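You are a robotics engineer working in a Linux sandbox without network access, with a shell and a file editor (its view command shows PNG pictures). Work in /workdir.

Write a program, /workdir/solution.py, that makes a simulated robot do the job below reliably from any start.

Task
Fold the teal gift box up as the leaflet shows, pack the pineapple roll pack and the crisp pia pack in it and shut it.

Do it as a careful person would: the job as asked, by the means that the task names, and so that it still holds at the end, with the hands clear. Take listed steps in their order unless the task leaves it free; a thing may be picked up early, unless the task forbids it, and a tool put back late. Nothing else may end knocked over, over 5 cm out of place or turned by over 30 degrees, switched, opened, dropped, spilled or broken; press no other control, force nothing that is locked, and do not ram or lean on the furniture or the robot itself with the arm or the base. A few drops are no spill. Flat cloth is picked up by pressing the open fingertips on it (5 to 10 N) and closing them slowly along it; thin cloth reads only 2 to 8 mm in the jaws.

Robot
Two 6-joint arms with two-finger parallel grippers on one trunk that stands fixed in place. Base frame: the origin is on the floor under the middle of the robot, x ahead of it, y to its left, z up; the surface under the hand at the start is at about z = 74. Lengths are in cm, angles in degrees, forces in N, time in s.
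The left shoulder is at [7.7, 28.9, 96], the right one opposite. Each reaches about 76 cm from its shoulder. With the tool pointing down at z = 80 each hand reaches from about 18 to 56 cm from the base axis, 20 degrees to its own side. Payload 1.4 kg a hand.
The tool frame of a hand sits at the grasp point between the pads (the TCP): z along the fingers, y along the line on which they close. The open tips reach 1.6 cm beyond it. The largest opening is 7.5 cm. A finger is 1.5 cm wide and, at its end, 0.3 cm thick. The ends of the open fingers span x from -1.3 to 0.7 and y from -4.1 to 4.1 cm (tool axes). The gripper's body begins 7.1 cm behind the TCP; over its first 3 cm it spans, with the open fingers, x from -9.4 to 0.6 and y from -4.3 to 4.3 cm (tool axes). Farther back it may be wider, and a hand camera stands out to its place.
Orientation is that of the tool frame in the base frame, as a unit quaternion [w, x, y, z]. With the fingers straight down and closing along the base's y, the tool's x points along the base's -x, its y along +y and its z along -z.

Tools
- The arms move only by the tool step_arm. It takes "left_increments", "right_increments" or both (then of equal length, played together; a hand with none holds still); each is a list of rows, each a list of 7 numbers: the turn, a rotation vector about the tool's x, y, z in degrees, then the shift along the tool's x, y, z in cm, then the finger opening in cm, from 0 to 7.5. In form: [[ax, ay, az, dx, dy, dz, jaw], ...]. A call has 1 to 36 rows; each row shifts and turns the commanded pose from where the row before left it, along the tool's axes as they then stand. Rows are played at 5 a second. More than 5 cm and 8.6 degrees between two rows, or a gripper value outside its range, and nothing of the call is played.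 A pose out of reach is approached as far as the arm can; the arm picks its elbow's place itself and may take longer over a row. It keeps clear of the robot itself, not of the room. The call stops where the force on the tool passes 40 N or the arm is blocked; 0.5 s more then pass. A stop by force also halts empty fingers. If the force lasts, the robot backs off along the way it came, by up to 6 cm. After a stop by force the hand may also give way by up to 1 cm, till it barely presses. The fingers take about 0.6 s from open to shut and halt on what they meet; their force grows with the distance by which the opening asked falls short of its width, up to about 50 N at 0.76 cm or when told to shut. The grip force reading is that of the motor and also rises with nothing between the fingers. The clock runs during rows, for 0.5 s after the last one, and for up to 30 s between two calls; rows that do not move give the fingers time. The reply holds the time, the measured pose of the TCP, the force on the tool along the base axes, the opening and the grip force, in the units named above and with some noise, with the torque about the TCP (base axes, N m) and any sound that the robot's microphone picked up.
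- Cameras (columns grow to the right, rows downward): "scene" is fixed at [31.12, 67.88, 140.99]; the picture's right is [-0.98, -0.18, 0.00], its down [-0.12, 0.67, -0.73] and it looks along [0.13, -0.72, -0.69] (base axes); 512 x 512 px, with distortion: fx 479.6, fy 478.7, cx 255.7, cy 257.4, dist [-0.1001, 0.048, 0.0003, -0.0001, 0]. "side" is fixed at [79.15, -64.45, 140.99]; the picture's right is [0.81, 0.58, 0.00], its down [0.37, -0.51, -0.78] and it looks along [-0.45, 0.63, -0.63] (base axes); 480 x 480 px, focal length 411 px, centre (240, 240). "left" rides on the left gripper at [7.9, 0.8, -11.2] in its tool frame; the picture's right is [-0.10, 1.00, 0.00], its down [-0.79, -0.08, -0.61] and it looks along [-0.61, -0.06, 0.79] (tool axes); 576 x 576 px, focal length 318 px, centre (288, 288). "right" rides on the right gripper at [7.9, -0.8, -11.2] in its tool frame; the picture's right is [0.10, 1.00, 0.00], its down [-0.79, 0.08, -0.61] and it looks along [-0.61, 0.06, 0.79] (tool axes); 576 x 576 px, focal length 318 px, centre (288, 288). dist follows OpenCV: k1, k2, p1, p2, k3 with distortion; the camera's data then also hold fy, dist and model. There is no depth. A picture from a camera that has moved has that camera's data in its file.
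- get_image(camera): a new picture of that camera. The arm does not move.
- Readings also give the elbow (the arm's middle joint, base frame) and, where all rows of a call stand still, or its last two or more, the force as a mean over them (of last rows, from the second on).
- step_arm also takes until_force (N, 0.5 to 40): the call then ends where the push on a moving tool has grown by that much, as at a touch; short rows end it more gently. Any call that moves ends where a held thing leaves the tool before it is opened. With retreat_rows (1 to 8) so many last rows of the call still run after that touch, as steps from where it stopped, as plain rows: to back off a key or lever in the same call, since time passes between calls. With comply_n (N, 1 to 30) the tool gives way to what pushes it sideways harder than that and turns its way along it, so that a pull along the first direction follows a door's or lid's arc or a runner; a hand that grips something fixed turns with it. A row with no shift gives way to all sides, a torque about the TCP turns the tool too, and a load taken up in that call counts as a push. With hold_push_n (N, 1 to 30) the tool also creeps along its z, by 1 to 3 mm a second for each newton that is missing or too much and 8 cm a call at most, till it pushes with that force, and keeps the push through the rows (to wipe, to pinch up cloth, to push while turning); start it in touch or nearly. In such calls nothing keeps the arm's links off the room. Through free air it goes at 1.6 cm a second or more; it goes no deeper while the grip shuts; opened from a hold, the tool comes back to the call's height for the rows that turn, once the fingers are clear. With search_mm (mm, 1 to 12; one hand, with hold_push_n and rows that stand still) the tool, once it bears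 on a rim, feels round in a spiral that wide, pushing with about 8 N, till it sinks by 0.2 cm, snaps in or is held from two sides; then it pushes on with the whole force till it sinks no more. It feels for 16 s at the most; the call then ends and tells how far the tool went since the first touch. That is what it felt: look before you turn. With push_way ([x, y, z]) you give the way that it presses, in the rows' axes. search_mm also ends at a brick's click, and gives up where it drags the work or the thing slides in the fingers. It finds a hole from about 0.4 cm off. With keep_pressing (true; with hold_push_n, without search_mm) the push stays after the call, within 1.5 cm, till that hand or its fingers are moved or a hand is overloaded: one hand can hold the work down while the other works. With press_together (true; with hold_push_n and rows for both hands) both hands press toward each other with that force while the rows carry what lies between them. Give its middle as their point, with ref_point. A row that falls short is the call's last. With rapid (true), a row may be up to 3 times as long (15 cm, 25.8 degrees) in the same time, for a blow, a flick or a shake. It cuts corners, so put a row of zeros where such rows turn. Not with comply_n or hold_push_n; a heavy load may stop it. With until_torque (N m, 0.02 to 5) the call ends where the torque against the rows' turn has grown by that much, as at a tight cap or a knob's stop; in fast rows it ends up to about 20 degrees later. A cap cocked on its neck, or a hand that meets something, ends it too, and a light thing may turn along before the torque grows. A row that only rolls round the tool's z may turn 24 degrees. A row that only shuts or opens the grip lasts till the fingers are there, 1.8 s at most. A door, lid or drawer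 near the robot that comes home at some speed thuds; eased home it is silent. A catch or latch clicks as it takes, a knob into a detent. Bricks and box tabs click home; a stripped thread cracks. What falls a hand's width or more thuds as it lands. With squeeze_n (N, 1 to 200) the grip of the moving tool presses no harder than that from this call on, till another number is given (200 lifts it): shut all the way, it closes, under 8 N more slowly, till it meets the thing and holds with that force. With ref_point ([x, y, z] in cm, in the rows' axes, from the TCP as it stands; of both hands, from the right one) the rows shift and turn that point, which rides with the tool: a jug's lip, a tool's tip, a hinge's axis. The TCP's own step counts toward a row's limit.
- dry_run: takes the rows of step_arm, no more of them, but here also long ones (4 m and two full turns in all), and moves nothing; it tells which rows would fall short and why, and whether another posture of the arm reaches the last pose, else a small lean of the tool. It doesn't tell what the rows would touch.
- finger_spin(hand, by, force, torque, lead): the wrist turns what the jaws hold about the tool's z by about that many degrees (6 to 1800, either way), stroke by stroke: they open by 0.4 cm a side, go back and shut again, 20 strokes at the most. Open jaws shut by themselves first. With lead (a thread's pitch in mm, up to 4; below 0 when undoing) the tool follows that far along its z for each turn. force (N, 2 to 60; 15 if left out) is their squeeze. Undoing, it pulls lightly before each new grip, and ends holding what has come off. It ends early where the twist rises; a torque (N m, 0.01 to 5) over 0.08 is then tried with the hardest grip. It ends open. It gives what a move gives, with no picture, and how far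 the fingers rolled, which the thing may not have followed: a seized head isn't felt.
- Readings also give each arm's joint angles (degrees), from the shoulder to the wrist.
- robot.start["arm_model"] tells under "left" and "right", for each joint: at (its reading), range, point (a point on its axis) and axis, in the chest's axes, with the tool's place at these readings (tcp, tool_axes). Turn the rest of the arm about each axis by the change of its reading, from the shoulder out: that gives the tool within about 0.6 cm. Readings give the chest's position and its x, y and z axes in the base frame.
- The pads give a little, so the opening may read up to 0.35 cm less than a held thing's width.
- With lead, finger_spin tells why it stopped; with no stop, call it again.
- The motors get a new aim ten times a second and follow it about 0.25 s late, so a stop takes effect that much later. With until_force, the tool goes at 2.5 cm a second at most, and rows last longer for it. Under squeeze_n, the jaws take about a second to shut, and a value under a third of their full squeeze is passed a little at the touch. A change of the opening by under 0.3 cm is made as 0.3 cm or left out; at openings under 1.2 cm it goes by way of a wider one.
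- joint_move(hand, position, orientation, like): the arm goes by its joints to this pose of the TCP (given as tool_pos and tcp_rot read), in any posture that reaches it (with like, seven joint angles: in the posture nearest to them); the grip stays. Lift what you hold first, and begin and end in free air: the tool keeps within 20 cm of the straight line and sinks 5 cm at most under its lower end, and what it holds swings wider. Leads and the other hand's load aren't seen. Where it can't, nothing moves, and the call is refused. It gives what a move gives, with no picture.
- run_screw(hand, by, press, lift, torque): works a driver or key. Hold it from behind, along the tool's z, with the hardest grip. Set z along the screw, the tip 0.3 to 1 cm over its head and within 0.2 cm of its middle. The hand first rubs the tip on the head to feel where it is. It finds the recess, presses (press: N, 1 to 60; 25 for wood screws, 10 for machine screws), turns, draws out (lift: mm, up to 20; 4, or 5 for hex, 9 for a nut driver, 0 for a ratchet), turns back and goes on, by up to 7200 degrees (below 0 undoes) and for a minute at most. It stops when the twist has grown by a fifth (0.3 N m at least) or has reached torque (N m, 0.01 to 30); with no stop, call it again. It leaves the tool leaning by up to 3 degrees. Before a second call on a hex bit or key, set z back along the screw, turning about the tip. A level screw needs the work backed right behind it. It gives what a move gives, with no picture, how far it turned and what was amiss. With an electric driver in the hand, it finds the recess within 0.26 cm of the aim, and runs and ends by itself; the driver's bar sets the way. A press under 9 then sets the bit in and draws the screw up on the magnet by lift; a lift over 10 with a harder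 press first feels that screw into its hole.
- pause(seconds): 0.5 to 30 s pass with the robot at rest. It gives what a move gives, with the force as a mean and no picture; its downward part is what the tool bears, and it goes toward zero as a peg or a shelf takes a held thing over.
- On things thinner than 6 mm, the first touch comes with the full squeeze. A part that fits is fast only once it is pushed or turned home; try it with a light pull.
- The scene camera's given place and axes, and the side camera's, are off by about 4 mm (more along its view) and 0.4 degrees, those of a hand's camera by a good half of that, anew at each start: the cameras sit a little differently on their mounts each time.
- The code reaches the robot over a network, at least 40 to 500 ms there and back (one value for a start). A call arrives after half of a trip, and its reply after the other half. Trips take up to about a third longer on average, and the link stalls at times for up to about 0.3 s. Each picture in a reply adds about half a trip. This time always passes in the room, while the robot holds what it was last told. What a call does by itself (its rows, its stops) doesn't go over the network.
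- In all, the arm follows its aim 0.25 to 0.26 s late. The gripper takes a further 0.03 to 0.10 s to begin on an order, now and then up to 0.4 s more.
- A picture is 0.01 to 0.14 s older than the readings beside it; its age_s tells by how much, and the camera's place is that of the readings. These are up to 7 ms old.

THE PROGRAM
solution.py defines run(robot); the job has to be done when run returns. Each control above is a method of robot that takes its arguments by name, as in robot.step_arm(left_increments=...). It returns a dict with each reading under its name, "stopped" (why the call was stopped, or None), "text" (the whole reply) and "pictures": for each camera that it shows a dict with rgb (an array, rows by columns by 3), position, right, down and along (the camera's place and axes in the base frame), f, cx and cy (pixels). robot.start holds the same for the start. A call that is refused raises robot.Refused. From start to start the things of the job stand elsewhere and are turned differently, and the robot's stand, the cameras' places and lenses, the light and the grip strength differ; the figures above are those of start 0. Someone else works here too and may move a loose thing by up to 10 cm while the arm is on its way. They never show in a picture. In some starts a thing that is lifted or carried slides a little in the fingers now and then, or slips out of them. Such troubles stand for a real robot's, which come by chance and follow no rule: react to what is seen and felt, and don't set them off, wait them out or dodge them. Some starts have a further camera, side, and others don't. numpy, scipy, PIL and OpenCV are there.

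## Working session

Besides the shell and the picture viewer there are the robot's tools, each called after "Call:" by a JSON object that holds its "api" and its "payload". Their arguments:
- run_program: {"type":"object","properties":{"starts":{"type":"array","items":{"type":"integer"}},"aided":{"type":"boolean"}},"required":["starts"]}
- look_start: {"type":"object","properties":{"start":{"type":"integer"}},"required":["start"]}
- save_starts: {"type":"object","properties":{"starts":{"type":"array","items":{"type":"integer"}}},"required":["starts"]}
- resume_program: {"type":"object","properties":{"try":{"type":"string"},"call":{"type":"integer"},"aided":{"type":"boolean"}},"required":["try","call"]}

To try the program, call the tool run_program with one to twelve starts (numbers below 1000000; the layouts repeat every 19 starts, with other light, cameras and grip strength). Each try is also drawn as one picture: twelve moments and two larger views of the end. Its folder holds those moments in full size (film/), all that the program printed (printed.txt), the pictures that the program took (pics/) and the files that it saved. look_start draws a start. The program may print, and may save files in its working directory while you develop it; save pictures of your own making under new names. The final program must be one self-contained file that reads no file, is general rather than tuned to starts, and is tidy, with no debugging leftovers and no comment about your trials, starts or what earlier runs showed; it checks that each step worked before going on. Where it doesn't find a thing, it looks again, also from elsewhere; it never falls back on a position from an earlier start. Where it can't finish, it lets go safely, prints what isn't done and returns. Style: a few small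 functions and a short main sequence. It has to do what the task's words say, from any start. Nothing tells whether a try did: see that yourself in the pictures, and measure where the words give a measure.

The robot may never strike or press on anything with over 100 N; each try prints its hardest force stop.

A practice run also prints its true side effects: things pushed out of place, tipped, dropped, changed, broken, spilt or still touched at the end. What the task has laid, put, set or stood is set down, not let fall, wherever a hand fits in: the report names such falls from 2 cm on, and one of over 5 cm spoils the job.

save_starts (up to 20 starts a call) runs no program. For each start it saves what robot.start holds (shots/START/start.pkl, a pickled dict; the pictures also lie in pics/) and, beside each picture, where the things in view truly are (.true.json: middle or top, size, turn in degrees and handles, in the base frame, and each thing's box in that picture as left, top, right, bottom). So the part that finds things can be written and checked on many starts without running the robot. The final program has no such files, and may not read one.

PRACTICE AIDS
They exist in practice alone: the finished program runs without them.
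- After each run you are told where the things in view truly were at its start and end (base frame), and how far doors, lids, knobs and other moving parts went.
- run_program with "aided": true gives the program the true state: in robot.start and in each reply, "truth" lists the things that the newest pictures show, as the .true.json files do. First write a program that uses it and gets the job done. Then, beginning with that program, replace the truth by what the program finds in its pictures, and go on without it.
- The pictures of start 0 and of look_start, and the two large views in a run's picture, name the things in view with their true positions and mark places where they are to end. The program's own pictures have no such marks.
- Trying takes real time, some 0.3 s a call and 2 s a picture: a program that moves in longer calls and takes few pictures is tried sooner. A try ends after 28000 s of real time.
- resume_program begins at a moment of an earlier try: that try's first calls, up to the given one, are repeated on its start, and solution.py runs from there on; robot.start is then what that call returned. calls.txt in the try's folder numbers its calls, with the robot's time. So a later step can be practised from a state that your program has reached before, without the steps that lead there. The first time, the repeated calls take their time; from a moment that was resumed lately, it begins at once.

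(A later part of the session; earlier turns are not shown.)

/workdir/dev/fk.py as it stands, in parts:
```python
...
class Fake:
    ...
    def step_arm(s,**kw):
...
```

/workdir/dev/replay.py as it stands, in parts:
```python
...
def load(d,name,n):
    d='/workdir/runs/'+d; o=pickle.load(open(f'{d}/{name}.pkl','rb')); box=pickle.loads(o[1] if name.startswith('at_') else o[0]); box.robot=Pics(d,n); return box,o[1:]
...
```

Call:
{"api": "run_program", "payload": {"starts": [6], "aided": true}}

```text
start 6: the program ran to its end; ended at 880 s after 600 calls; force stops 0; side effects: none; picture: runs/128_start6/film.png
truly, at the start (base frame, cm): teal gift box middle [41.7, -7.7, 74.1], turned -83.0 degrees; pineapple roll pack middle [47.8, 19.1, 74.9], turned 153.0 degrees; teal gift box inside top [42.1, -7.7, 74.3], turned -83.0 degrees; crisp pia pack middle [57.2, -32.4, 74.9], turned -55.0 degrees; teal gift box left front ear middle [31.7, 1.8, 74.1], turned to -0.0 degrees (shut 90.0, open 0.0); teal gift box left wall top middle [40.0, 7.0, 74.1], turned to 0.0 degrees (shut 90.0, open 0.0); teal gift box left inner wall middle [39.6, 10.3, 74.1], turned to 0.0 degrees (shut 90.0, open 0.0); teal gift box left outer wall middle [40.4, 3.6, 74.1], turned to -0.0 degrees (shut 90.0, open 0.0); teal gift box front wall middle [32.9, -8.8, 74.1], turned to 0.0 degrees (shut 90.0, open 0.0); teal gift box left back ear middle [49.2, 3.9, 74.1], turned to 0.0 degrees (shut 90.0, open 0.0); teal gift box right front ear middle [34.2, -19.3, 74.1], turned to -0.0 degrees (shut 90.0, open 0.0); teal gift box back wall middle [50.6, -6.6, 74.1], turned to -0.0 degrees (shut 90.0, open 0.0); teal gift box right outer wall middle [43.1, -19.0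, 74.1], turned to -0.0 degrees (shut 90.0, open 0.0); teal gift box left lid wing middle [58.3, 3.8, 74.1], turned to 0.0 degrees (shut 90.0, open 0.0); teal gift box right wall top middle [43.5, -22.4, 74.1], turned to 0.0 degrees (shut 90.0, open 0.0); teal gift box right back ear middle [51.8, -17.2, 74.1], turned to 0.0 degrees (shut 90.0, open 0.0)
truly, at the end (base frame, cm): teal gift box middle [41.7, -7.7, 74.1], turned -83.0 degrees; pineapple roll pack middle [47.8, 19.1, 74.9], turned 153.0 degrees; teal gift box inside top [42.1, -7.7, 74.3], turned -83.0 degrees; crisp pia pack middle [57.2, -32.4, 74.9], turned -55.0 degrees; teal gift box left front ear middle [31.7, 1.8, 74.1], turned to -0.0 degrees (shut 90.0, open 0.0); teal gift box left wall top middle [40.0, 7.0, 74.1], turned to 0.0 degrees (shut 90.0, open 0.0); teal gift box left inner wall middle [39.6, 10.3, 74.1], turned to 0.0 degrees (shut 90.0, open 0.0); teal gift box left outer wall middle [40.4, 3.6, 74.1], turned to -0.0 degrees (shut 90.0, open 0.0); teal gift box front wall middle [32.9, -8.8, 74.1], turned to 0.0 degrees (shut 90.0, open 0.0); teal gift box left back ear middle [49.2, 3.9, 74.1], turned to 0.0 degrees (shut 90.0, open 0.0); teal gift box back wall middle [50.6, -6.6, 74.1], turned to -0.0 degrees (shut 90.0, open 0.0); teal gift box right front ear middle [34.2, -19.3, 74.1], turned to -0.0 degrees (shut 90.0, open 0.0); teal gift box right outer wall middle [43.1, -19.0, 74.1], turned to -0.0 degrees (shut 90.0, open 0.0); teal gift box left lid wing middle [58.3, 3.8, 74.1], turned to 0.0 degrees (shut 90.0, open 0.0); teal gift box right wall top middle [43.5, -22.4, 74.1], turned to 0.0 degrees (shut 90.0, open 0.0); teal gift box lid middle [59.4, -5.6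, 74.1], turned to -0.0 degrees (shut 90.0, open 0.0)
truly, parts that move: teal gift box left front ear turns from 90 (shut) to 0 (open) degrees: -0 at the start, -0 to -0 on the way, -0 at the end; teal gift box left wall top turns from 90 (shut) to 0 (open) degrees: 0 at the start, 0 to 0 on the way, 0 at the end; teal gift box left inner wall turns from 90 (shut) to 0 (open) degrees: 0 at the start, 0 to 0 on the way, 0 at the end; teal gift box left outer wall turns from 90 (shut) to 0 (open) degrees: -0 at the start, -0 to -0 on the way, -0 at the end; teal gift box front wall turns from 90 (shut) to 0 (open) degrees: 0 at the start, 0 to 0 on the way, 0 at the end; teal gift box left back ear turns from 90 (shut) to 0 (open) degrees: 0 at the start, 0 to 0 on the way, 0 at the end; teal gift box right front ear turns from 90 (shut) to 0 (open) degrees: -0 at the start, -0 to -0 on the way, -0 at the end; teal gift box back wall turns from 90 (shut) to 0 (open) degrees: -0 at the start, -0 to -0 on the way, -0 at the end
```

```bash
cd /workdir && cat > /tmp/k.py <<'E'
import pickle,glob,numpy as np
np.set_printoptions(linewidth=250)
D=pickle.load(open(sorted(glob.glob('/workdir/runs/*/D.pkl'))[-1],'rb'))
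f=lambda v:' '.join(f'{x*100-400:.0f}' for x in v)
for name in dict.fromkeys(d[0] for d in D):
    A,B,P=(np.array([d[i] for d in D if d[0]==name]) for i in (1,2,3))
    print('==',name,'dt',' '.join(f'{x*10:.0f}' for x in B[:,0])); print('L0',f(A[:,1])); print('L',f(B[:,1])); print('Lp',f(P[:,0])); print('R',f(B[:,2])); print('F>2',(B[:,3:]>2).sum())
E
dev/py /tmp/k.py
```

```text
== move1 dt 14 15 15 14 15 9 15 10 15 14 15 15 14 15 10 14 14 14 14 15 14 15 15 9 15 15 9 14 15 9 15 15 10 9 14 15 10 14 15 15
L0 181 181 183 183 186 186 186 186 186 176 176 176 176 176 176 176 176 176 176 176 176 176 176 176 176 176 176 176 183 183 183 183 183 178 181 171 176 176 171 176
L 80 80 82 82 85 85 85 85 85 85 85 85 85 85 85 85 85 85 85 85 85 85 85 85 85 85 85 85 82 82 82 82 82 90 80 80 80 80 75 80
Lp 80 80 82 82 85 85 85 85 85 85 85 85 85 85 85 85 85 85 85 85 85 85 85 85 85 85 85 85 82 82 82 82 82 90 80 80 80 80 75 80
R 80 80 80 80 82 82 82 82 82 82 82 82 82 82 85 85 85 85 90 90 90 90 80 82 82 85 87 90 90 90 90 90 90 90 87 82 85 85 85 87
F>2 0
== only1 dt 12 11 12 12 11 12 12 11 11 12 10 11 14 11 11 12 12 13 12 11 12 12 11 12 12 11 11 12 11 12 12 11 11 11 12 9 11 12 14 11
L0 181 181 183 183 186 186 186 186 186 176 176 176 176 176 176 176 176 176 176 176 176 176 176 176 176 176 176 176 183 183 183 183 183 178 176 174 176 174 166 171
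L 80 80 82 82 85 85 85 85 85 85 85 85 85 85 85 85 85 85 85 85 85 85 85 85 85 85 85 85 82 82 82 82 82 87 85 80 80 78 82 75
Lp 80 80 82 82 85 85 85 85 85 85 85 85 85 85 85 85 85 85 85 85 85 85 85 85 85 85 85 85 82 82 82 82 82 87 85 80 80 78 82 75
R 80 80 80 80 82 82 82 82 82 82 82 82 82 82 85 85 85 85 90 90 90 90 80 82 82 85 87 90 90 90 90 90 90 90 85 80 82 82 82 85
F>2 0
== move3 dt 13 16 14 13 14 13 13 14 14 13 14 14 13 13 14 13 18 14 13 14 14 13 14 14 13 14 14 13 13 14 13 14 14 14 13 13 14 13 13 14
L0 181 181 183 183 186 186 186 186 186 176 176 176 176 176 176 176 176 176 176 176 176 176 176 176 176 176 176 176 183 183 183 183 183 178 181 176 176 171 174 176
L 80 80 82 82 85 85 85 85 85 85 85 85 85 85 85 85 85 85 85 85 85 85 85 85 85 85 85 85 82 82 82 82 82 87 80 82 80 78 78 80
Lp 80 80 82 82 85 85 85 85 85 85 85 85 85 85 85 85 85 85 85 85 85 85 85 85 85 85 85 85 82 82 82 82 82 87 80 82 80 78 78 80
R 80 80 80 80 82 82 82 82 82 82 82 82 82 82 85 85 85 85 90 90 90 90 80 82 82 85 87 90 90 90 90 90 90 90 82 87 80 87 80 80
F>2 0
== sq3 dt 15 15 14 15 9 15 15 15 14 15 10 14 15 15 9 14 15 14 15 9 15 15 9 14 15 14 14 15 15 14 10 10 18 14 15 15 14 15 15 16
L0 181 181 183 183 186 186 186 186 186 176 176 176 176 176 176 176 176 176 176 176 176 176 176 176 176 176 176 176 183 183 183 183 183 176 176 178 174 169 171 171
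L 92 92 92 66 85 85 85 66 85 85 85 75 75 75 85 75 85 75 85 75 75 85 85 75 85 85 85 87 92 92 92 92 66 90 80 68 73 68 68 80
Lp 92 92 92 94 85 85 85 66 85 85 85 75 75 75 85 75 85 75 85 75 75 85 85 75 85 85 85 87 92 92 92 92 66 90 80 68 73 68 85 82
R 90 90 90 92 82 92 82 82 82 66 82 82 92 66 85 75 85 90 80 90 80 90 92 92 66 87 90 80 90 90 80 90 90 90 90 85 85 85 85 85
F>2 0
== ramp dt 25 26 26 25 26 26 25 25 31 25 30 31 25 30 31 31 31 31 30 31 25 30 31 31 30 26 26 25 30 26 25 25 26 26 25 30 31 25 30 26
L0 181 183 183 186 186 186 186 186 176 176 176 176 176 176 176 176 176 176 176 176 176 176 176 176 176 176 176 176 183 183 183 183 178 176 174 171 176 169 166 171
L 92 92 92 94 94 94 94 94 85 85 85 85 85 85 85 75 85 85 85 75 85 85 85 85 85 85 85 92 92 92 92 92 90 82 78 70 70 99 94 97
Lp 92 92 92 94 94 94 94 94 85 85 85 85 85 85 85 75 85 85 85 75 85 85 85 85 85 85 85 92 92 92 92 92 90 82 78 70 70 99 94 97
R 90 90 90 92 92 92 92 92 92 92 92 82 92 85 85 85 85 90 90 90 90 90 92 92 85 87 90 90 80 90 90 90 90 90 85 80 90 90 80 80
F>2 0
```

```bash
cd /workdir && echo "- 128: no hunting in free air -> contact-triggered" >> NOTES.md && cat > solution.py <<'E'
import numpy as np
def run(robot):
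    t=[0]
    def g(j,n=2,s=200):
        r=robot.step_arm(left_increments=n*[[0,0,0,0,0,0,j]],squeeze_n=s); dt=r['clock']-t[0]; t[0]=r['clock']
        return f"{r['left_width']:.2f}{'!' if r['stopped'] else ''}"+(f'[{dt:.1f}]' if dt>1.6 else '')+(f"F{r['left_gripper_force']:.0f}" if r['left_gripper_force']>3.5 else '')
    def hold():
        R=[robot.pause(seconds=.5) for i in range(3)]; return f"{R[-1]['left_width']:.2f}",np.mean([r['left_gripper_force'] for r in R])
    for k in range(60):
        g(5.8+k%7*.03); a=g(4.75,s=2.5); w,f=hold(); print(a+('' if a.startswith(w) else '>'+w)+f'/{f:.1f}',end=' ')
```

```text
bash: warning: here-document at line 411 delimited by end-of-file (wanted `E')
```

Call:
{"api": "resume_program", "payload": {"try": "127_start6", "call": 92, "aided": true}}

```text
start 6: the program ran to its end; ended at 521 s after 300 calls; force stops 0; side effects: gift nastar broken; gift nastar is still touched; picture: runs/129_start6/film.png
truly, at the start (base frame, cm): teal gift box middle [41.7, -7.7, 74.1], turned -83.0 degrees; pineapple roll pack middle [47.8, 19.1, 74.9], turned 153.0 degrees; teal gift box inside top [42.1, -7.7, 74.3], turned -83.0 degrees; crisp pia pack middle [57.2, -32.4, 74.9], turned -55.0 degrees; teal gift box left front ear middle [31.7, 1.8, 74.1], turned to -0.0 degrees (shut 90.0, open 0.0); teal gift box left wall top middle [40.0, 7.0, 74.1], turned to 0.0 degrees (shut 90.0, open 0.0); teal gift box left inner wall middle [39.6, 10.3, 74.1], turned to 0.0 degrees (shut 90.0, open 0.0); teal gift box left outer wall middle [40.4, 3.6, 74.1], turned to -0.0 degrees (shut 90.0, open 0.0); teal gift box front wall middle [32.9, -8.8, 74.1], turned to 0.0 degrees (shut 90.0, open 0.0);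 teal gift box left back ear middle [49.2, 3.9, 74.1], turned to 0.0 degrees (shut 90.0, open 0.0); teal gift box right front ear middle [34.2, -19.3, 74.1], turned to -0.0 degrees (shut 90.0, open 0.0); teal gift box back wall middle [50.6, -6.6, 74.1], turned to -0.0 degrees (shut 90.0, open 0.0); teal gift box right outer wall middle [43.1, -19.0, 74.1], turned to -0.0 degrees (shut 90.0, open 0.0); teal gift box left lid wing middle [58.3, 3.8, 74.1], turned to 0.0 degrees (shut 90.0, open 0.0); teal gift box right wall top middle [43.5, -22.4, 74.1], turned to 0.0 degrees (shut 90.0, open 0.0); teal gift box right back ear middle [51.8, -17.2, 74.1], turned to 0.0 degrees (shut 90.0, open 0.0)
truly, at the end (base frame, cm): teal gift box middle [41.7, -7.7, 74.1], turned -83.0 degrees; pineapple roll pack middle [38.1, 39.8, 74.9], turned 178.0 degrees; teal gift box inside top [42.1, -7.7, 74.3], turned -83.0 degrees; crisp pia pack middle [37.5, -39.5, 74.9], turned 0.0 degrees; teal gift box right inner wall middle [43.9, -25.7, 74.1], turned to 0.0 degrees (shut 90.0, open 0.0); teal gift box right wall top middle [43.5, -22.4, 74.1], turned to 0.0 degrees (shut 90.0, open 0.0); teal gift box right front ear middle [34.2, -19.3, 74.1], turned to -0.0 degrees (shut 90.0, open 0.0); teal gift box right outer wall middle [43.1, -19.0, 74.1], turned to -0.0 degrees (shut 90.0, open 0.0); teal gift box right back ear middle [51.8, -17.2, 74.1], turned to 0.0 degrees (shut 90.0, open 0.0); teal gift box left inner wall middle [39.6, 10.3, 74.1], turned to 0.0 degrees (shut 90.0, open 0.0); teal gift box front wall middle [32.9, -8.8, 74.1], turned to 0.0 degrees (shut 90.0, open 0.0); teal gift box left wall top middle [40.0, 7.0, 74.1], turned to 0.0 degrees (shut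 90.0, open 0.0); teal gift box back wall middle [50.6, -6.6, 74.1], turned to -0.0 degrees (shut 90.0, open 0.0); teal gift box right lid wing middle [60.6, -15.0, 74.1], turned to 0.0 degrees (shut 90.0, open 0.0); teal gift box left outer wall middle [40.4, 3.6, 74.1], turned to -0.0 degrees (shut 90.0, open 0.0); teal gift box left front ear middle [31.7, 1.8, 74.1], turned to -0.0 degrees (shut 90.0, open 0.0)
truly, parts that move: teal gift box left front ear turns from 90 (shut) to 0 (open) degrees: -0 at the start, -0 to -0 on the way, -0 at the end; teal gift box left wall top turns from 90 (shut) to 0 (open) degrees: 0 at the start, 0 to 0 on the way, 0 at the end; teal gift box left inner wall turns from 90 (shut) to 0 (open) degrees: 0 at the start, 0 to 0 on the way, 0 at the end; teal gift box left outer wall turns from 90 (shut) to 0 (open) degrees: -0 at the start, -0 to -0 on the way, -0 at the end; teal gift box front wall turns from 90 (shut) to 0 (open) degrees: 0 at the start, 0 to 0 on the way, 0 at the end; teal gift box left back ear turns from 90 (shut) to 0 (open) degrees: 0 at the start, 0 to 0 on the way, 0 at the end; teal gift box right front ear turns from 90 (shut) to 0 (open) degrees: -0 at the start, -0 to -0 on the way, -0 at the end; teal gift box back wall turns from 90 (shut) to 0 (open) degrees: -0 at the start, -0 to -0 on the way, -0 at the end
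4.58![2.2]>4.56/2.5 4.63![1.6]/2.1 3.89![1.8]F7>4.73/0.2 4.75[1.7]/0.3 4.75/0.3 4.66[1.8]/0.4 4.66[1.8]/0.6 4.58/0.8 4.61[1.7]/0.8 4.70[1.6]/0.3 4.63[1.8]>4.61/0.9 4.73[1.7]/0.4 4.73[1.7]/0.4 4.56/0.9 4.78/0.5 4.68[1.7]/0.7 4.68[1.7]/0.5 4.70/0.2 4.70[1.8]/0.6 4.70[1.7]/0.4 4.85[1.9]>4.58/1.6 4.80/0.7 4.61[1.8]/0.5 4.61[1.7]/0.6 4.63[1.7]/0.6 4.73[1.7]/0.4 4.75[1.6]/0.3 4.78>4.75/0.3 4.58/0.7 4.58[1.7]/1.1 4.70/0.4 4.73[1.8]/0.4 4.73[1.7]/0.2 4.73[1.7]/0.4 4.63[1.7]/0.7 4.66/0.4 4.58[2.5]/0.8 4.68[1.7]/0.7 4.70/0.6 4.73[1.6]>4.70/0.5 4.73[1.8]/0.4 4.56[1.7]/0.6 4.78/0.2 4.68[1.8]/0.6 4.70[1.6]/0.8 4.73>4.70/0.5 4.73/0.2 4.63[1.7]/0.5 4.75![1.7]/0.5 4.58[2.3]/1.0 4.58[1.6]/1.1 4.70[1.8]/0.5 4.61[1.7]/0.6 4.73[1.7]/0.8 4.63[1.7]/0.5 4.75![1.8]/0.5 4.66/0.4 4.66[1.7]/0.7 4.68[1.8]/0.5 4.58[1.7]/1.1
```

```bash
cd /workdir && cat > solution.py <<'E'
import numpy as np
def run(robot):
    S=dict(t=0,sg=1)
    def g(js,move=0):
        rows=[]
        for j in js: S['sg']*=-1; rows.append([0,0,0,.1*move*S['sg'],0,0,j])
        r=robot.step_arm(left_increments=rows,squeeze_n=200); dt=r['clock']-S['t']; S['t']=r['clock']; S['w']=r['left_width']; S['f']=r['left_gripper_force']
        return ('!' if r['stopped'] else '')+(f'[{dt:.1f}]' if dt>1.7 else '')+(f"F{r['left_gripper_force']:.0f}" if r['left_gripper_force']>3.5 else '')
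    for name,aim in ('trick',4.9),('trick',4.8),('trick',4.7),('old',4.9):
        print('\n',name,aim,end=': '); F=[]
        for k in range(40):
            g(2*[5.8+k%7*.03]); to=S['w']-round(S['w']-aim,1)
            a=g([to+.038]+3*[to+.12],1) if name=='trick' else g(2*[to+.038]); F.append(S['f'])
            print(f"{100*(S['w']-to):.0f}{a}",end=' ')
        print(np.reshape(F,(4,10)).mean(1).round(1),end='')
E
```

```text
(no output)
```

Call:
{"api": "resume_program", "payload": {"try": "127_start6", "call": 92, "aided": true}}

```text
start 6: the program ran to its end; ended at 571 s after 320 calls; force stops 0; side effects: gift nastar broken; picture: runs/130_start6/film.png
truly, at the start (base frame, cm): teal gift box middle [41.7, -7.7, 74.1], turned -83.0 degrees; pineapple roll pack middle [47.8, 19.1, 74.9], turned 153.0 degrees; teal gift box inside top [42.1, -7.7, 74.3], turned -83.0 degrees; crisp pia pack middle [57.2, -32.4, 74.9], turned -55.0 degrees; teal gift box left front ear middle [31.7, 1.8, 74.1], turned to -0.0 degrees (shut 90.0, open 0.0); teal gift box left wall top middle [40.0, 7.0, 74.1], turned to 0.0 degrees (shut 90.0, open 0.0); teal gift box left inner wall middle [39.6, 10.3, 74.1], turned to 0.0 degrees (shut 90.0, open 0.0); teal gift box left outer wall middle [40.4, 3.6, 74.1], turned to -0.0 degrees (shut 90.0, open 0.0); teal gift box front wall middle [32.9, -8.8, 74.1], turned to 0.0 degrees (shut 90.0, open 0.0); teal gift box left back ear middle [49.2, 3.9, 74.1], turned to 0.0 degrees (shut 90.0, open 0.0); teal gift box right front ear middle [34.2, -19.3, 74.1], turned to -0.0 degrees (shut 90.0, open 0.0); teal gift box back wall middle [50.6, -6.6, 74.1], turned to -0.0 degrees (shut 90.0, open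 0.0); teal gift box right outer wall middle [43.1, -19.0, 74.1], turned to -0.0 degrees (shut 90.0, open 0.0); teal gift box left lid wing middle [58.3, 3.8, 74.1], turned to 0.0 degrees (shut 90.0, open 0.0); teal gift box right wall top middle [43.5, -22.4, 74.1], turned to 0.0 degrees (shut 90.0, open 0.0); teal gift box right back ear middle [51.8, -17.2, 74.1], turned to 0.0 degrees (shut 90.0, open 0.0)
truly, at the end (base frame, cm): teal gift box middle [41.7, -7.7, 74.1], turned -83.0 degrees; pineapple roll pack middle [39.2, 39.9, 74.9], turned 179.0 degrees; teal gift box inside top [42.1, -7.7, 74.3], turned -83.0 degrees; crisp pia pack middle [37.5, -39.5, 74.9], turned 0.0 degrees; teal gift box right inner wall middle [43.9, -25.7, 74.1], turned to 0.0 degrees (shut 90.0, open 0.0); teal gift box right wall top middle [43.5, -22.4, 74.1], turned to 0.0 degrees (shut 90.0, open 0.0); teal gift box right front ear middle [34.2, -19.3, 74.1], turned to -0.0 degrees (shut 90.0, open 0.0); teal gift box right outer wall middle [43.1, -19.0, 74.1], turned to -0.0 degrees (shut 90.0, open 0.0); teal gift box right back ear middle [51.8, -17.2, 74.1], turned to 0.0 degrees (shut 90.0, open 0.0); teal gift box left inner wall middle [39.6, 10.3, 74.1], turned to 0.0 degrees (shut 90.0, open 0.0); teal gift box front wall middle [32.9, -8.8, 74.1], turned to 0.0 degrees (shut 90.0, open 0.0); teal gift box left wall top middle [40.0, 7.0, 74.1], turned to 0.0 degrees (shut 90.0, open 0.0); teal gift box back wall middle [50.6, -6.6, 74.1], turned to -0.0 degrees (shut 90.0, open 0.0); teal gift box right lid wing middle [60.6, -15.0, 74.1], turned to 0.0 degrees (shut 90.0, open 0.0); teal gift box left outer wall middle [40.4, 3.6, 74.1], turned to -0.0 degrees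 (shut 90.0, open 0.0); teal gift box left front ear middle [31.7, 1.8, 74.1], turned to -0.0 degrees (shut 90.0, open 0.0)
truly, parts that move: teal gift box left front ear turns from 90 (shut) to 0 (open) degrees: -0 at the start, -0 to -0 on the way, -0 at the end; teal gift box left wall top turns from 90 (shut) to 0 (open) degrees: 0 at the start, 0 to 0 on the way, 0 at the end; teal gift box left inner wall turns from 90 (shut) to 0 (open) degrees: 0 at the start, 0 to 0 on the way, 0 at the end; teal gift box left outer wall turns from 90 (shut) to 0 (open) degrees: -0 at the start, -0 to -0 on the way, -0 at the end; teal gift box front wall turns from 90 (shut) to 0 (open) degrees: 0 at the start, 0 to 0 on the way, 0 at the end; teal gift box left back ear turns from 90 (shut) to 0 (open) degrees: 0 at the start, 0 to 0 on the way, 0 at the end; teal gift box right front ear turns from 90 (shut) to 0 (open) degrees: -0 at the start, -0 to -0 on the way, -0 at the end; teal gift box back wall turns from 90 (shut) to 0 (open) degrees: -0 at the start, -0 to -0 on the way, -0 at the end

 trick 4.9: 11 1 11 11 2 9[2.0] -1 13[2.1] 2 2 12 1 9 2 13[2.1] 2 2 2 9[2.1] 2 1 1 1 11 11 2 12 2 11 11 1 2 4 2 0 1 11 11 2 4 [0.9 0.7 0.8 0.8]
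 trick 4.8: 1 2 9 -3 2 10 -14[2.1] 6[2.0]F8 2 14 -3 19[2.2] 12 10 2 2 9 11 3 2 0 -1 1 16 14 10[2.1] 0 0 1 11 2 9 3 0 12 2 11 1 -1 0 [2.1 0.7 0.7 0.7]
 trick 4.7: 2 0 7[2.1] 2 12[2.0] -0 10 7 2 0 7[2.0] 3 12 0 11 9 14 0 12 15 12 2 17 12 16 9 14 -0 12[2.1] 14 2 14 9 0 17 9 16 0 14 0 [0.7 0.6 0.5 0.6]
 old 4.9: -1 -1 -1 -1 -1 -1 -1 -1 -1 -1 -1 -1 -1 -1 -1 -1 -1 -1 -1 -1 -1 -1 -1 -1 -1 -1 -1 -1 -1 -1 -1 -1 -1 -1 -1 -1 -1 -1 -1 -1 [0.1 0.1 0.  0.1]
```

```bash
cd /workdir && cat > solution.py <<'E'
import numpy as np
def run(robot):
    S=dict(t=0,sg=1)
    def g(js,s=200):
        r=robot.step_arm(left_increments=[[0,0,0,0,0,0,j] for j in js],squeeze_n=s); dt=r['clock']-S['t']; S['t']=r['clock']; S['w']=r['left_width']; S['f']=r['left_gripper_force']
        return ('!' if r['stopped'] else '')+(f'[{dt:.1f}]' if dt>1.6 and s>9 else '')+(f"F{r['left_gripper_force']:.0f}" if r['left_gripper_force']>3.5 else '')
    for name,aim,fro in ('old',4.9,5.8),('old',4.9,6.9),('old',4.9,5.3),('sq',4,5.8),('old',4.8,5.8):
        print('\n',name,aim,fro,end=': '); F=[]
        for k in range(32):
            g(2*[fro+k%7*.03]); to=S['w']-round(S['w']-aim,1)
            a=g(4*[0],1.3) if name=='sq' else g(2*[to+.038]); F.append(S['f'])
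            print(f"{100*(S['w']-(4 if name=='sq' else to)):.0f}{a}",end=' ')
        print(np.median(np.reshape(F,(4,-1)),1).round(1),end='')
E
```

```text
(no output)
```

Call:
{"api": "resume_program", "payload": {"try": "127_start6", "call": 92, "aided": true}}

```text
start 6: the program ran to its end; ended at 567 s after 320 calls; force stops 0; side effects: gift nastar is still touched; picture: runs/131_start6/film.png
truly, at the start (base frame, cm): teal gift box middle [41.7, -7.7, 74.1], turned -83.0 degrees; pineapple roll pack middle [47.8, 19.1, 74.9], turned 153.0 degrees; teal gift box inside top [42.1, -7.7, 74.3], turned -83.0 degrees; crisp pia pack middle [57.2, -32.4, 74.9], turned -55.0 degrees; teal gift box left front ear middle [31.7, 1.8, 74.1], turned to -0.0 degrees (shut 90.0, open 0.0); teal gift box left wall top middle [40.0, 7.0, 74.1], turned to 0.0 degrees (shut 90.0, open 0.0); teal gift box left inner wall middle [39.6, 10.3, 74.1], turned to 0.0 degrees (shut 90.0, open 0.0); teal gift box left outer wall middle [40.4, 3.6, 74.1], turned to -0.0 degrees (shut 90.0, open 0.0); teal gift box front wall middle [32.9, -8.8, 74.1], turned to 0.0 degrees (shut 90.0, open 0.0); teal gift box left back ear middle [49.2, 3.9, 74.1], turned to 0.0 degrees (shut 90.0, open 0.0); teal gift box right front ear middle [34.2, -19.3, 74.1], turned to -0.0 degrees (shut 90.0, open 0.0); teal gift box back wall middle [50.6, -6.6, 74.1], turned to -0.0 degrees (shut 90.0, open 0.0); teal gift box right outer wall middle [43.1, -19.0, 74.1], turned to -0.0 degrees (shut 90.0, open 0.0); teal gift box left lid wing middle [58.3, 3.8, 74.1], turned to 0.0 degrees (shut 90.0, open 0.0); teal gift box right wall top middle [43.5, -22.4, 74.1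], turned to 0.0 degrees (shut 90.0, open 0.0); teal gift box right back ear middle [51.8, -17.2, 74.1], turned to 0.0 degrees (shut 90.0, open 0.0)
truly, at the end (base frame, cm): teal gift box middle [41.7, -7.7, 74.1], turned -83.0 degrees; pineapple roll pack middle [40.0, 39.9, 74.9], turned 179.0 degrees; teal gift box inside top [42.1, -7.7, 74.3], turned -83.0 degrees; crisp pia pack middle [37.5, -39.5, 74.9], turned 0.0 degrees; teal gift box right inner wall middle [43.9, -25.7, 74.1], turned to 0.0 degrees (shut 90.0, open 0.0); teal gift box right wall top middle [43.5, -22.4, 74.1], turned to 0.0 degrees (shut 90.0, open 0.0); teal gift box right front ear middle [34.2, -19.3, 74.1], turned to -0.0 degrees (shut 90.0, open 0.0); teal gift box right outer wall middle [43.1, -19.0, 74.1], turned to -0.0 degrees (shut 90.0, open 0.0); teal gift box right back ear middle [51.8, -17.2, 74.1], turned to 0.0 degrees (shut 90.0, open 0.0); teal gift box left inner wall middle [39.6, 10.3, 74.1], turned to 0.0 degrees (shut 90.0, open 0.0); teal gift box front wall middle [32.9, -8.8, 74.1], turned to 0.0 degrees (shut 90.0, open 0.0); teal gift box left wall top middle [40.0, 7.0, 74.1], turned to 0.0 degrees (shut 90.0, open 0.0); teal gift box back wall middle [50.6, -6.6, 74.1], turned to -0.0 degrees (shut 90.0, open 0.0); teal gift box right lid wing middle [60.6, -15.0, 74.1], turned to 0.0 degrees (shut 90.0, open 0.0); teal gift box left outer wall middle [40.4, 3.6, 74.1], turned to -0.0 degrees (shut 90.0, open 0.0); teal gift box left front ear middle [31.7, 1.8, 74.1], turned to -0.0 degrees (shut 90.0, open 0.0)
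truly, parts that move: teal gift box left front ear turns from 90 (shut) to 0 (open) degrees: -0 at the start, -0 to -0 on the way, -0 at the end; teal gift box left wall top turns from 90 (shut) to 0 (open) degrees: 0 at the start, 0 to 0 on the way, 0 at the end; teal gift box left inner wall turns from 90 (shut) to 0 (open) degrees: 0 at the start, 0 to 0 on the way, 0 at the end; teal gift box left outer wall turns from 90 (shut) to 0 (open) degrees: -0 at the start, -0 to -0 on the way, -0 at the end; teal gift box front wall turns from 90 (shut) to 0 (open) degrees: 0 at the start, 0 to 0 on the way, 0 at the end; teal gift box left back ear turns from 90 (shut) to 0 (open) degrees: 0 at the start, 0 to 0 on the way, 0 at the end; teal gift box right front ear turns from 90 (shut) to 0 (open) degrees: -0 at the start, -0 to -0 on the way, -0 at the end; teal gift box back wall turns from 90 (shut) to 0 (open) degrees: -0 at the start, -0 to -0 on the way, -0 at the end

 old 4.9 5.8: -11! 1 -1 1 2 4 2 4 1 1 1 2 -10 2 4! 1 1 -13 4 0[1.7] 2 1 1 -1 -1 1 -1 2 1 16[2.0] 1 -13 [1.  0.8 0.4 0.5]
 old 4.9 6.9: 1 12[2.1] 1 1 2 2 2 1 1 0 -11 -11 1 1 -1 1 1 2 2 2 2 1 0 0 -1 1 2 2 11[2.0] 12[2.0] 1 1 [0.6 0.6 0.5 0.4]
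 old 4.9 5.3: 2 2 2 2 0 2 -1 2 2 -1 2 0 2 0 1 1 2 2 0 3 0 2 2 -1 2 -1 2 0 -1 2 0 2 [0.6 0.7 0.8 0.8]
 sq 4 5.8: 39 54 58 73 75 32 56 51 56 51 54 56 61 46 51 56 58 30 32 75 39 56 58 73 39 54 13F5 56 44 56 61 73 [2.2 1.8 1.6 2.2]
 old 4.8 5.8: 2 2 -1 0 2 0 2! -1 2 2 2 0 2! 0 1 -10 2 0 0 -12 3 2 -13 2 2 3[1.6] 0 2 2 -1 1 -1 [0.6 1.  0.8 0.9]
```

```bash
cd /workdir && sed -i "s/for name,aim,fro in .*/for name,aim,fro in ('old',4.8,5.3),('old',4.8,5.3),('old',4.7,5.3),('old',4.8,5.8):/" solution.py
```

```text
(no output)
```

Call:
{"api": "resume_program", "payload": {"try": "127_start6", "call": 92, "aided": true}}

```text
start 6: the program ran to its end; ended at 451 s after 256 calls; force stops 0; side effects: gift nastar is still touched; picture: runs/132_start6/film.png
truly, at the start (base frame, cm): teal gift box middle [41.7, -7.7, 74.1], turned -83.0 degrees; pineapple roll pack middle [47.8, 19.1, 74.9], turned 153.0 degrees; teal gift box inside top [42.1, -7.7, 74.3], turned -83.0 degrees; crisp pia pack middle [57.2, -32.4, 74.9], turned -55.0 degrees; teal gift box left front ear middle [31.7, 1.8, 74.1], turned to -0.0 degrees (shut 90.0, open 0.0); teal gift box left wall top middle [40.0, 7.0, 74.1], turned to 0.0 degrees (shut 90.0, open 0.0); teal gift box left inner wall middle [39.6, 10.3, 74.1], turned to 0.0 degrees (shut 90.0, open 0.0); teal gift box left outer wall middle [40.4, 3.6, 74.1], turned to -0.0 degrees (shut 90.0, open 0.0); teal gift box front wall middle [32.9, -8.8, 74.1], turned to 0.0 degrees (shut 90.0, open 0.0); teal gift box left back ear middle [49.2, 3.9, 74.1], turned to 0.0 degrees (shut 90.0, open 0.0); teal gift box right front ear middle [34.2, -19.3, 74.1], turned to -0.0 degrees (shut 90.0, open 0.0);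 teal gift box back wall middle [50.6, -6.6, 74.1], turned to -0.0 degrees (shut 90.0, open 0.0); teal gift box right outer wall middle [43.1, -19.0, 74.1], turned to -0.0 degrees (shut 90.0, open 0.0); teal gift box left lid wing middle [58.3, 3.8, 74.1], turned to 0.0 degrees (shut 90.0, open 0.0); teal gift box right wall top middle [43.5, -22.4, 74.1], turned to 0.0 degrees (shut 90.0, open 0.0); teal gift box right back ear middle [51.8, -17.2, 74.1], turned to 0.0 degrees (shut 90.0, open 0.0)
truly, at the end (base frame, cm): teal gift box middle [41.7, -7.7, 74.1], turned -83.0 degrees; pineapple roll pack middle [38.5, 39.9, 74.9], turned 178.0 degrees; teal gift box inside top [42.1, -7.7, 74.3], turned -83.0 degrees; crisp pia pack middle [37.5, -39.5, 74.9], turned 0.0 degrees; teal gift box right inner wall middle [43.9, -25.7, 74.1], turned to 0.0 degrees (shut 90.0, open 0.0); teal gift box right wall top middle [43.5, -22.4, 74.1], turned to 0.0 degrees (shut 90.0, open 0.0); teal gift box right front ear middle [34.2, -19.3, 74.1], turned to -0.0 degrees (shut 90.0, open 0.0); teal gift box right outer wall middle [43.1, -19.0, 74.1], turned to -0.0 degrees (shut 90.0, open 0.0); teal gift box right back ear middle [51.8, -17.2, 74.1], turned to 0.0 degrees (shut 90.0, open 0.0); teal gift box left inner wall middle [39.6, 10.3, 74.1], turned to 0.0 degrees (shut 90.0, open 0.0); teal gift box front wall middle [32.9, -8.8, 74.1], turned to 0.0 degrees (shut 90.0, open 0.0); teal gift box left wall top middle [40.0, 7.0, 74.1], turned to 0.0 degrees (shut 90.0, open 0.0); teal gift box back wall middle [50.6, -6.6, 74.1], turned to -0.0 degrees (shut 90.0, open 0.0); teal gift box right lid wing middle [60.6, -15.0, 74.1], turned to 0.0 degrees (shut 90.0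, open 0.0); teal gift box left outer wall middle [40.4, 3.6, 74.1], turned to -0.0 degrees (shut 90.0, open 0.0); teal gift box left front ear middle [31.7, 1.8, 74.1], turned to -0.0 degrees (shut 90.0, open 0.0)
truly, parts that move: teal gift box left front ear turns from 90 (shut) to 0 (open) degrees: -0 at the start, -0 to -0 on the way, -0 at the end; teal gift box left wall top turns from 90 (shut) to 0 (open) degrees: 0 at the start, 0 to 0 on the way, 0 at the end; teal gift box left inner wall turns from 90 (shut) to 0 (open) degrees: 0 at the start, 0 to 0 on the way, 0 at the end; teal gift box left outer wall turns from 90 (shut) to 0 (open) degrees: -0 at the start, -0 to -0 on the way, -0 at the end; teal gift box front wall turns from 90 (shut) to 0 (open) degrees: 0 at the start, 0 to 0 on the way, 0 at the end; teal gift box left back ear turns from 90 (shut) to 0 (open) degrees: 0 at the start, 0 to 0 on the way, 0 at the end; teal gift box right front ear turns from 90 (shut) to 0 (open) degrees: -0 at the start, -0 to -0 on the way, -0 at the end; teal gift box back wall turns from 90 (shut) to 0 (open) degrees: -0 at the start, -0 to -0 on the way, -0 at the end

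 old 4.8 5.3: 0[1.8] 0 2 0 0 3 0 0 2 0 2 2 0 2 2 2 2 0 15[2.2] 0 1 0 0 2 -0 -0 0 10[2.1] 2 2 0 0 [0.6 0.6 0.5 0.2]
 old 4.8 5.3: 2 0 2 12 0 0 3 2 2 0 2 1 1 3 2 0 2 0 3 0 0 -1 2 0 2 -0 2 0 2 2 0 2 [0.3 0.6 0.5 0.6]
 old 4.7 5.3: -0 0 0 3 1 3 1 2 0 2 0 3 1 3 2 0 3 -7 3 1 3 2 0 3 0 0 0 1 -12 3 2 -9[1.6] [0.8 0.6 0.6 0.7]
 old 4.8 5.8: 2 0 2 2 -0 2 0 2 2 16[2.1] 11[2.1] 0 0 0 2 0 2 2 -0 2 0 2 14 -0 -0 2 -1 2 2 2[1.7] 16[2.0] 2 [0.4 0.5 0.4 0.2]
```

```bash
cd /workdir && cat > solution.py <<'E'
import numpy as np
def run(robot):
    S=dict(t=0,sg=1)
    def g(js,s=200,dz=None):
        r=robot.step_arm(left_increments=[[0,0,0,0,0,0 if dz is None else dz[i],j] for i,j in enumerate(js)],squeeze_n=s); dt=r['clock']-S['t']; S['t']=r['clock']; S['w']=r['left_width']; S['f']=r['left_gripper_force']
        return ('!' if r['stopped'] else '')+(f"F{r['left_gripper_force']:.0f}" if r['left_gripper_force']>3.5 else '')
    for sq in 1,1,1.3:
        print('\n',sq,end=': '); F=[]
        for k in range(32):
            g(2*[5.8+k%7*.04])
            a=g(4*[0],sq); w=S['w']; F.append(w+S['f']/3.5)
            b=g(8*[0],sq,[-.1,.1]*4); F.append(S['w']+S['f']/3.5)
            print(f"{100*(w-4):.0f}{a}"+(f">{100*(S['w']-4):.0f}" if abs(S['w']-w)>.04 else '')+b,end=' ')
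        print(np.median(np.reshape(F,(4,-1)),1).round(2),end='')
E
```

```text
(no output)
```

Call:
{"api": "resume_program", "payload": {"try": "127_start6", "call": 92, "aided": true}}

```text
start 6: the program ran to its end; ended at 680 s after 288 calls; force stops 0; side effects: gift nastar is still touched; picture: runs/133_start6/film.png
truly, at the start (base frame, cm): teal gift box middle [41.7, -7.7, 74.1], turned -83.0 degrees; pineapple roll pack middle [47.8, 19.1, 74.9], turned 153.0 degrees; teal gift box inside top [42.1, -7.7, 74.3], turned -83.0 degrees; crisp pia pack middle [57.2, -32.4, 74.9], turned -55.0 degrees; teal gift box left front ear middle [31.7, 1.8, 74.1], turned to -0.0 degrees (shut 90.0, open 0.0); teal gift box left wall top middle [40.0, 7.0, 74.1], turned to 0.0 degrees (shut 90.0, open 0.0); teal gift box left inner wall middle [39.6, 10.3, 74.1], turned to 0.0 degrees (shut 90.0, open 0.0); teal gift box left outer wall middle [40.4, 3.6, 74.1], turned to -0.0 degrees (shut 90.0, open 0.0); teal gift box front wall middle [32.9, -8.8, 74.1], turned to 0.0 degrees (shut 90.0, open 0.0); teal gift box left back ear middle [49.2, 3.9, 74.1], turned to 0.0 degrees (shut 90.0, open 0.0); teal gift box right front ear middle [34.2, -19.3, 74.1], turned to -0.0 degrees (shut 90.0, open 0.0); teal gift box back wall middle [50.6, -6.6, 74.1], turned to -0.0 degrees (shut 90.0, open 0.0); teal gift box right outer wall middle [43.1, -19.0, 74.1], turned to -0.0 degrees (shut 90.0, open 0.0); teal gift box left lid wing middle [58.3, 3.8, 74.1], turned to 0.0 degrees (shut 90.0, open 0.0); teal gift box right wall top middle [43.5, -22.4, 74.1], turned to 0.0 degrees (shut 90.0, open 0.0); teal gift box right back ear middle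 [51.8, -17.2, 74.1], turned to 0.0 degrees (shut 90.0, open 0.0)
truly, at the end (base frame, cm): teal gift box middle [41.7, -7.7, 74.1], turned -83.0 degrees; pineapple roll pack middle [40.9, 39.8, 74.9], turned 179.0 degrees; teal gift box inside top [42.1, -7.7, 74.3], turned -83.0 degrees; crisp pia pack middle [37.5, -39.5, 74.9], turned 0.0 degrees; teal gift box right inner wall middle [43.9, -25.7, 74.1], turned to 0.0 degrees (shut 90.0, open 0.0); teal gift box right wall top middle [43.5, -22.4, 74.1], turned to 0.0 degrees (shut 90.0, open 0.0); teal gift box right front ear middle [34.2, -19.3, 74.1], turned to -0.0 degrees (shut 90.0, open 0.0); teal gift box right outer wall middle [43.1, -19.0, 74.1], turned to -0.0 degrees (shut 90.0, open 0.0); teal gift box right back ear middle [51.8, -17.2, 74.1], turned to 0.0 degrees (shut 90.0, open 0.0); teal gift box left inner wall middle [39.6, 10.3, 74.1], turned to 0.0 degrees (shut 90.0, open 0.0); teal gift box front wall middle [32.9, -8.8, 74.1], turned to 0.0 degrees (shut 90.0, open 0.0); teal gift box left wall top middle [40.0, 7.0, 74.1], turned to 0.0 degrees (shut 90.0, open 0.0); teal gift box back wall middle [50.6, -6.6, 74.1], turned to -0.0 degrees (shut 90.0, open 0.0); teal gift box right lid wing middle [60.6, -15.0, 74.1], turned to 0.0 degrees (shut 90.0, open 0.0); teal gift box left outer wall middle [40.4, 3.6, 74.1], turned to -0.0 degrees (shut 90.0, open 0.0); teal gift box left front ear middle [31.7, 1.8, 74.1], turned to -0.0 degrees (shut 90.0, open 0.0)
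truly, parts that move: teal gift box left front ear turns from 90 (shut) to 0 (open) degrees: -0 at the start, -0 to -0 on the way, -0 at the end; teal gift box left wall top turns from 90 (shut) to 0 (open) degrees: 0 at the start, 0 to 0 on the way, 0 at the end; teal gift box left inner wall turns from 90 (shut) to 0 (open) degrees: 0 at the start, 0 to 0 on the way, 0 at the end; teal gift box left outer wall turns from 90 (shut) to 0 (open) degrees: -0 at the start, -0 to -0 on the way, -0 at the end; teal gift box front wall turns from 90 (shut) to 0 (open) degrees: 0 at the start, 0 to 0 on the way, 0 at the end; teal gift box left back ear turns from 90 (shut) to 0 (open) degrees: 0 at the start, 0 to 0 on the way, 0 at the end; teal gift box right front ear turns from 90 (shut) to 0 (open) degrees: -0 at the start, -0 to -0 on the way, -0 at the end; teal gift box back wall turns from 90 (shut) to 0 (open) degrees: -0 at the start, -0 to -0 on the way, -0 at the end

 1: 92 94 78 90 73 61 73 94 97 46F4 97 97 63 68 73 94 97 63 66 97 70 92 94 97 97 99 109>73 66 34F5F4 78 99 39 [5.17 5.2  5.21 5.21]
 1: 73 94 68 58 73 75 54 94 97 70 66 97 63 66 70 75 97 106>56 97 97 63 94 68 73 34F4F4 68 63 78 63 94 68 63 [5.26 5.25 5.23 5.24]
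 1.3: 61 49 80 66 61 73 68 92 66 51 58 63 75 70 94>44F4 97>46 90 56 70 66 68 92 68 63 66 70 75 68 46 46 61 51 [5.22 5.26 5.19 5.21]
```

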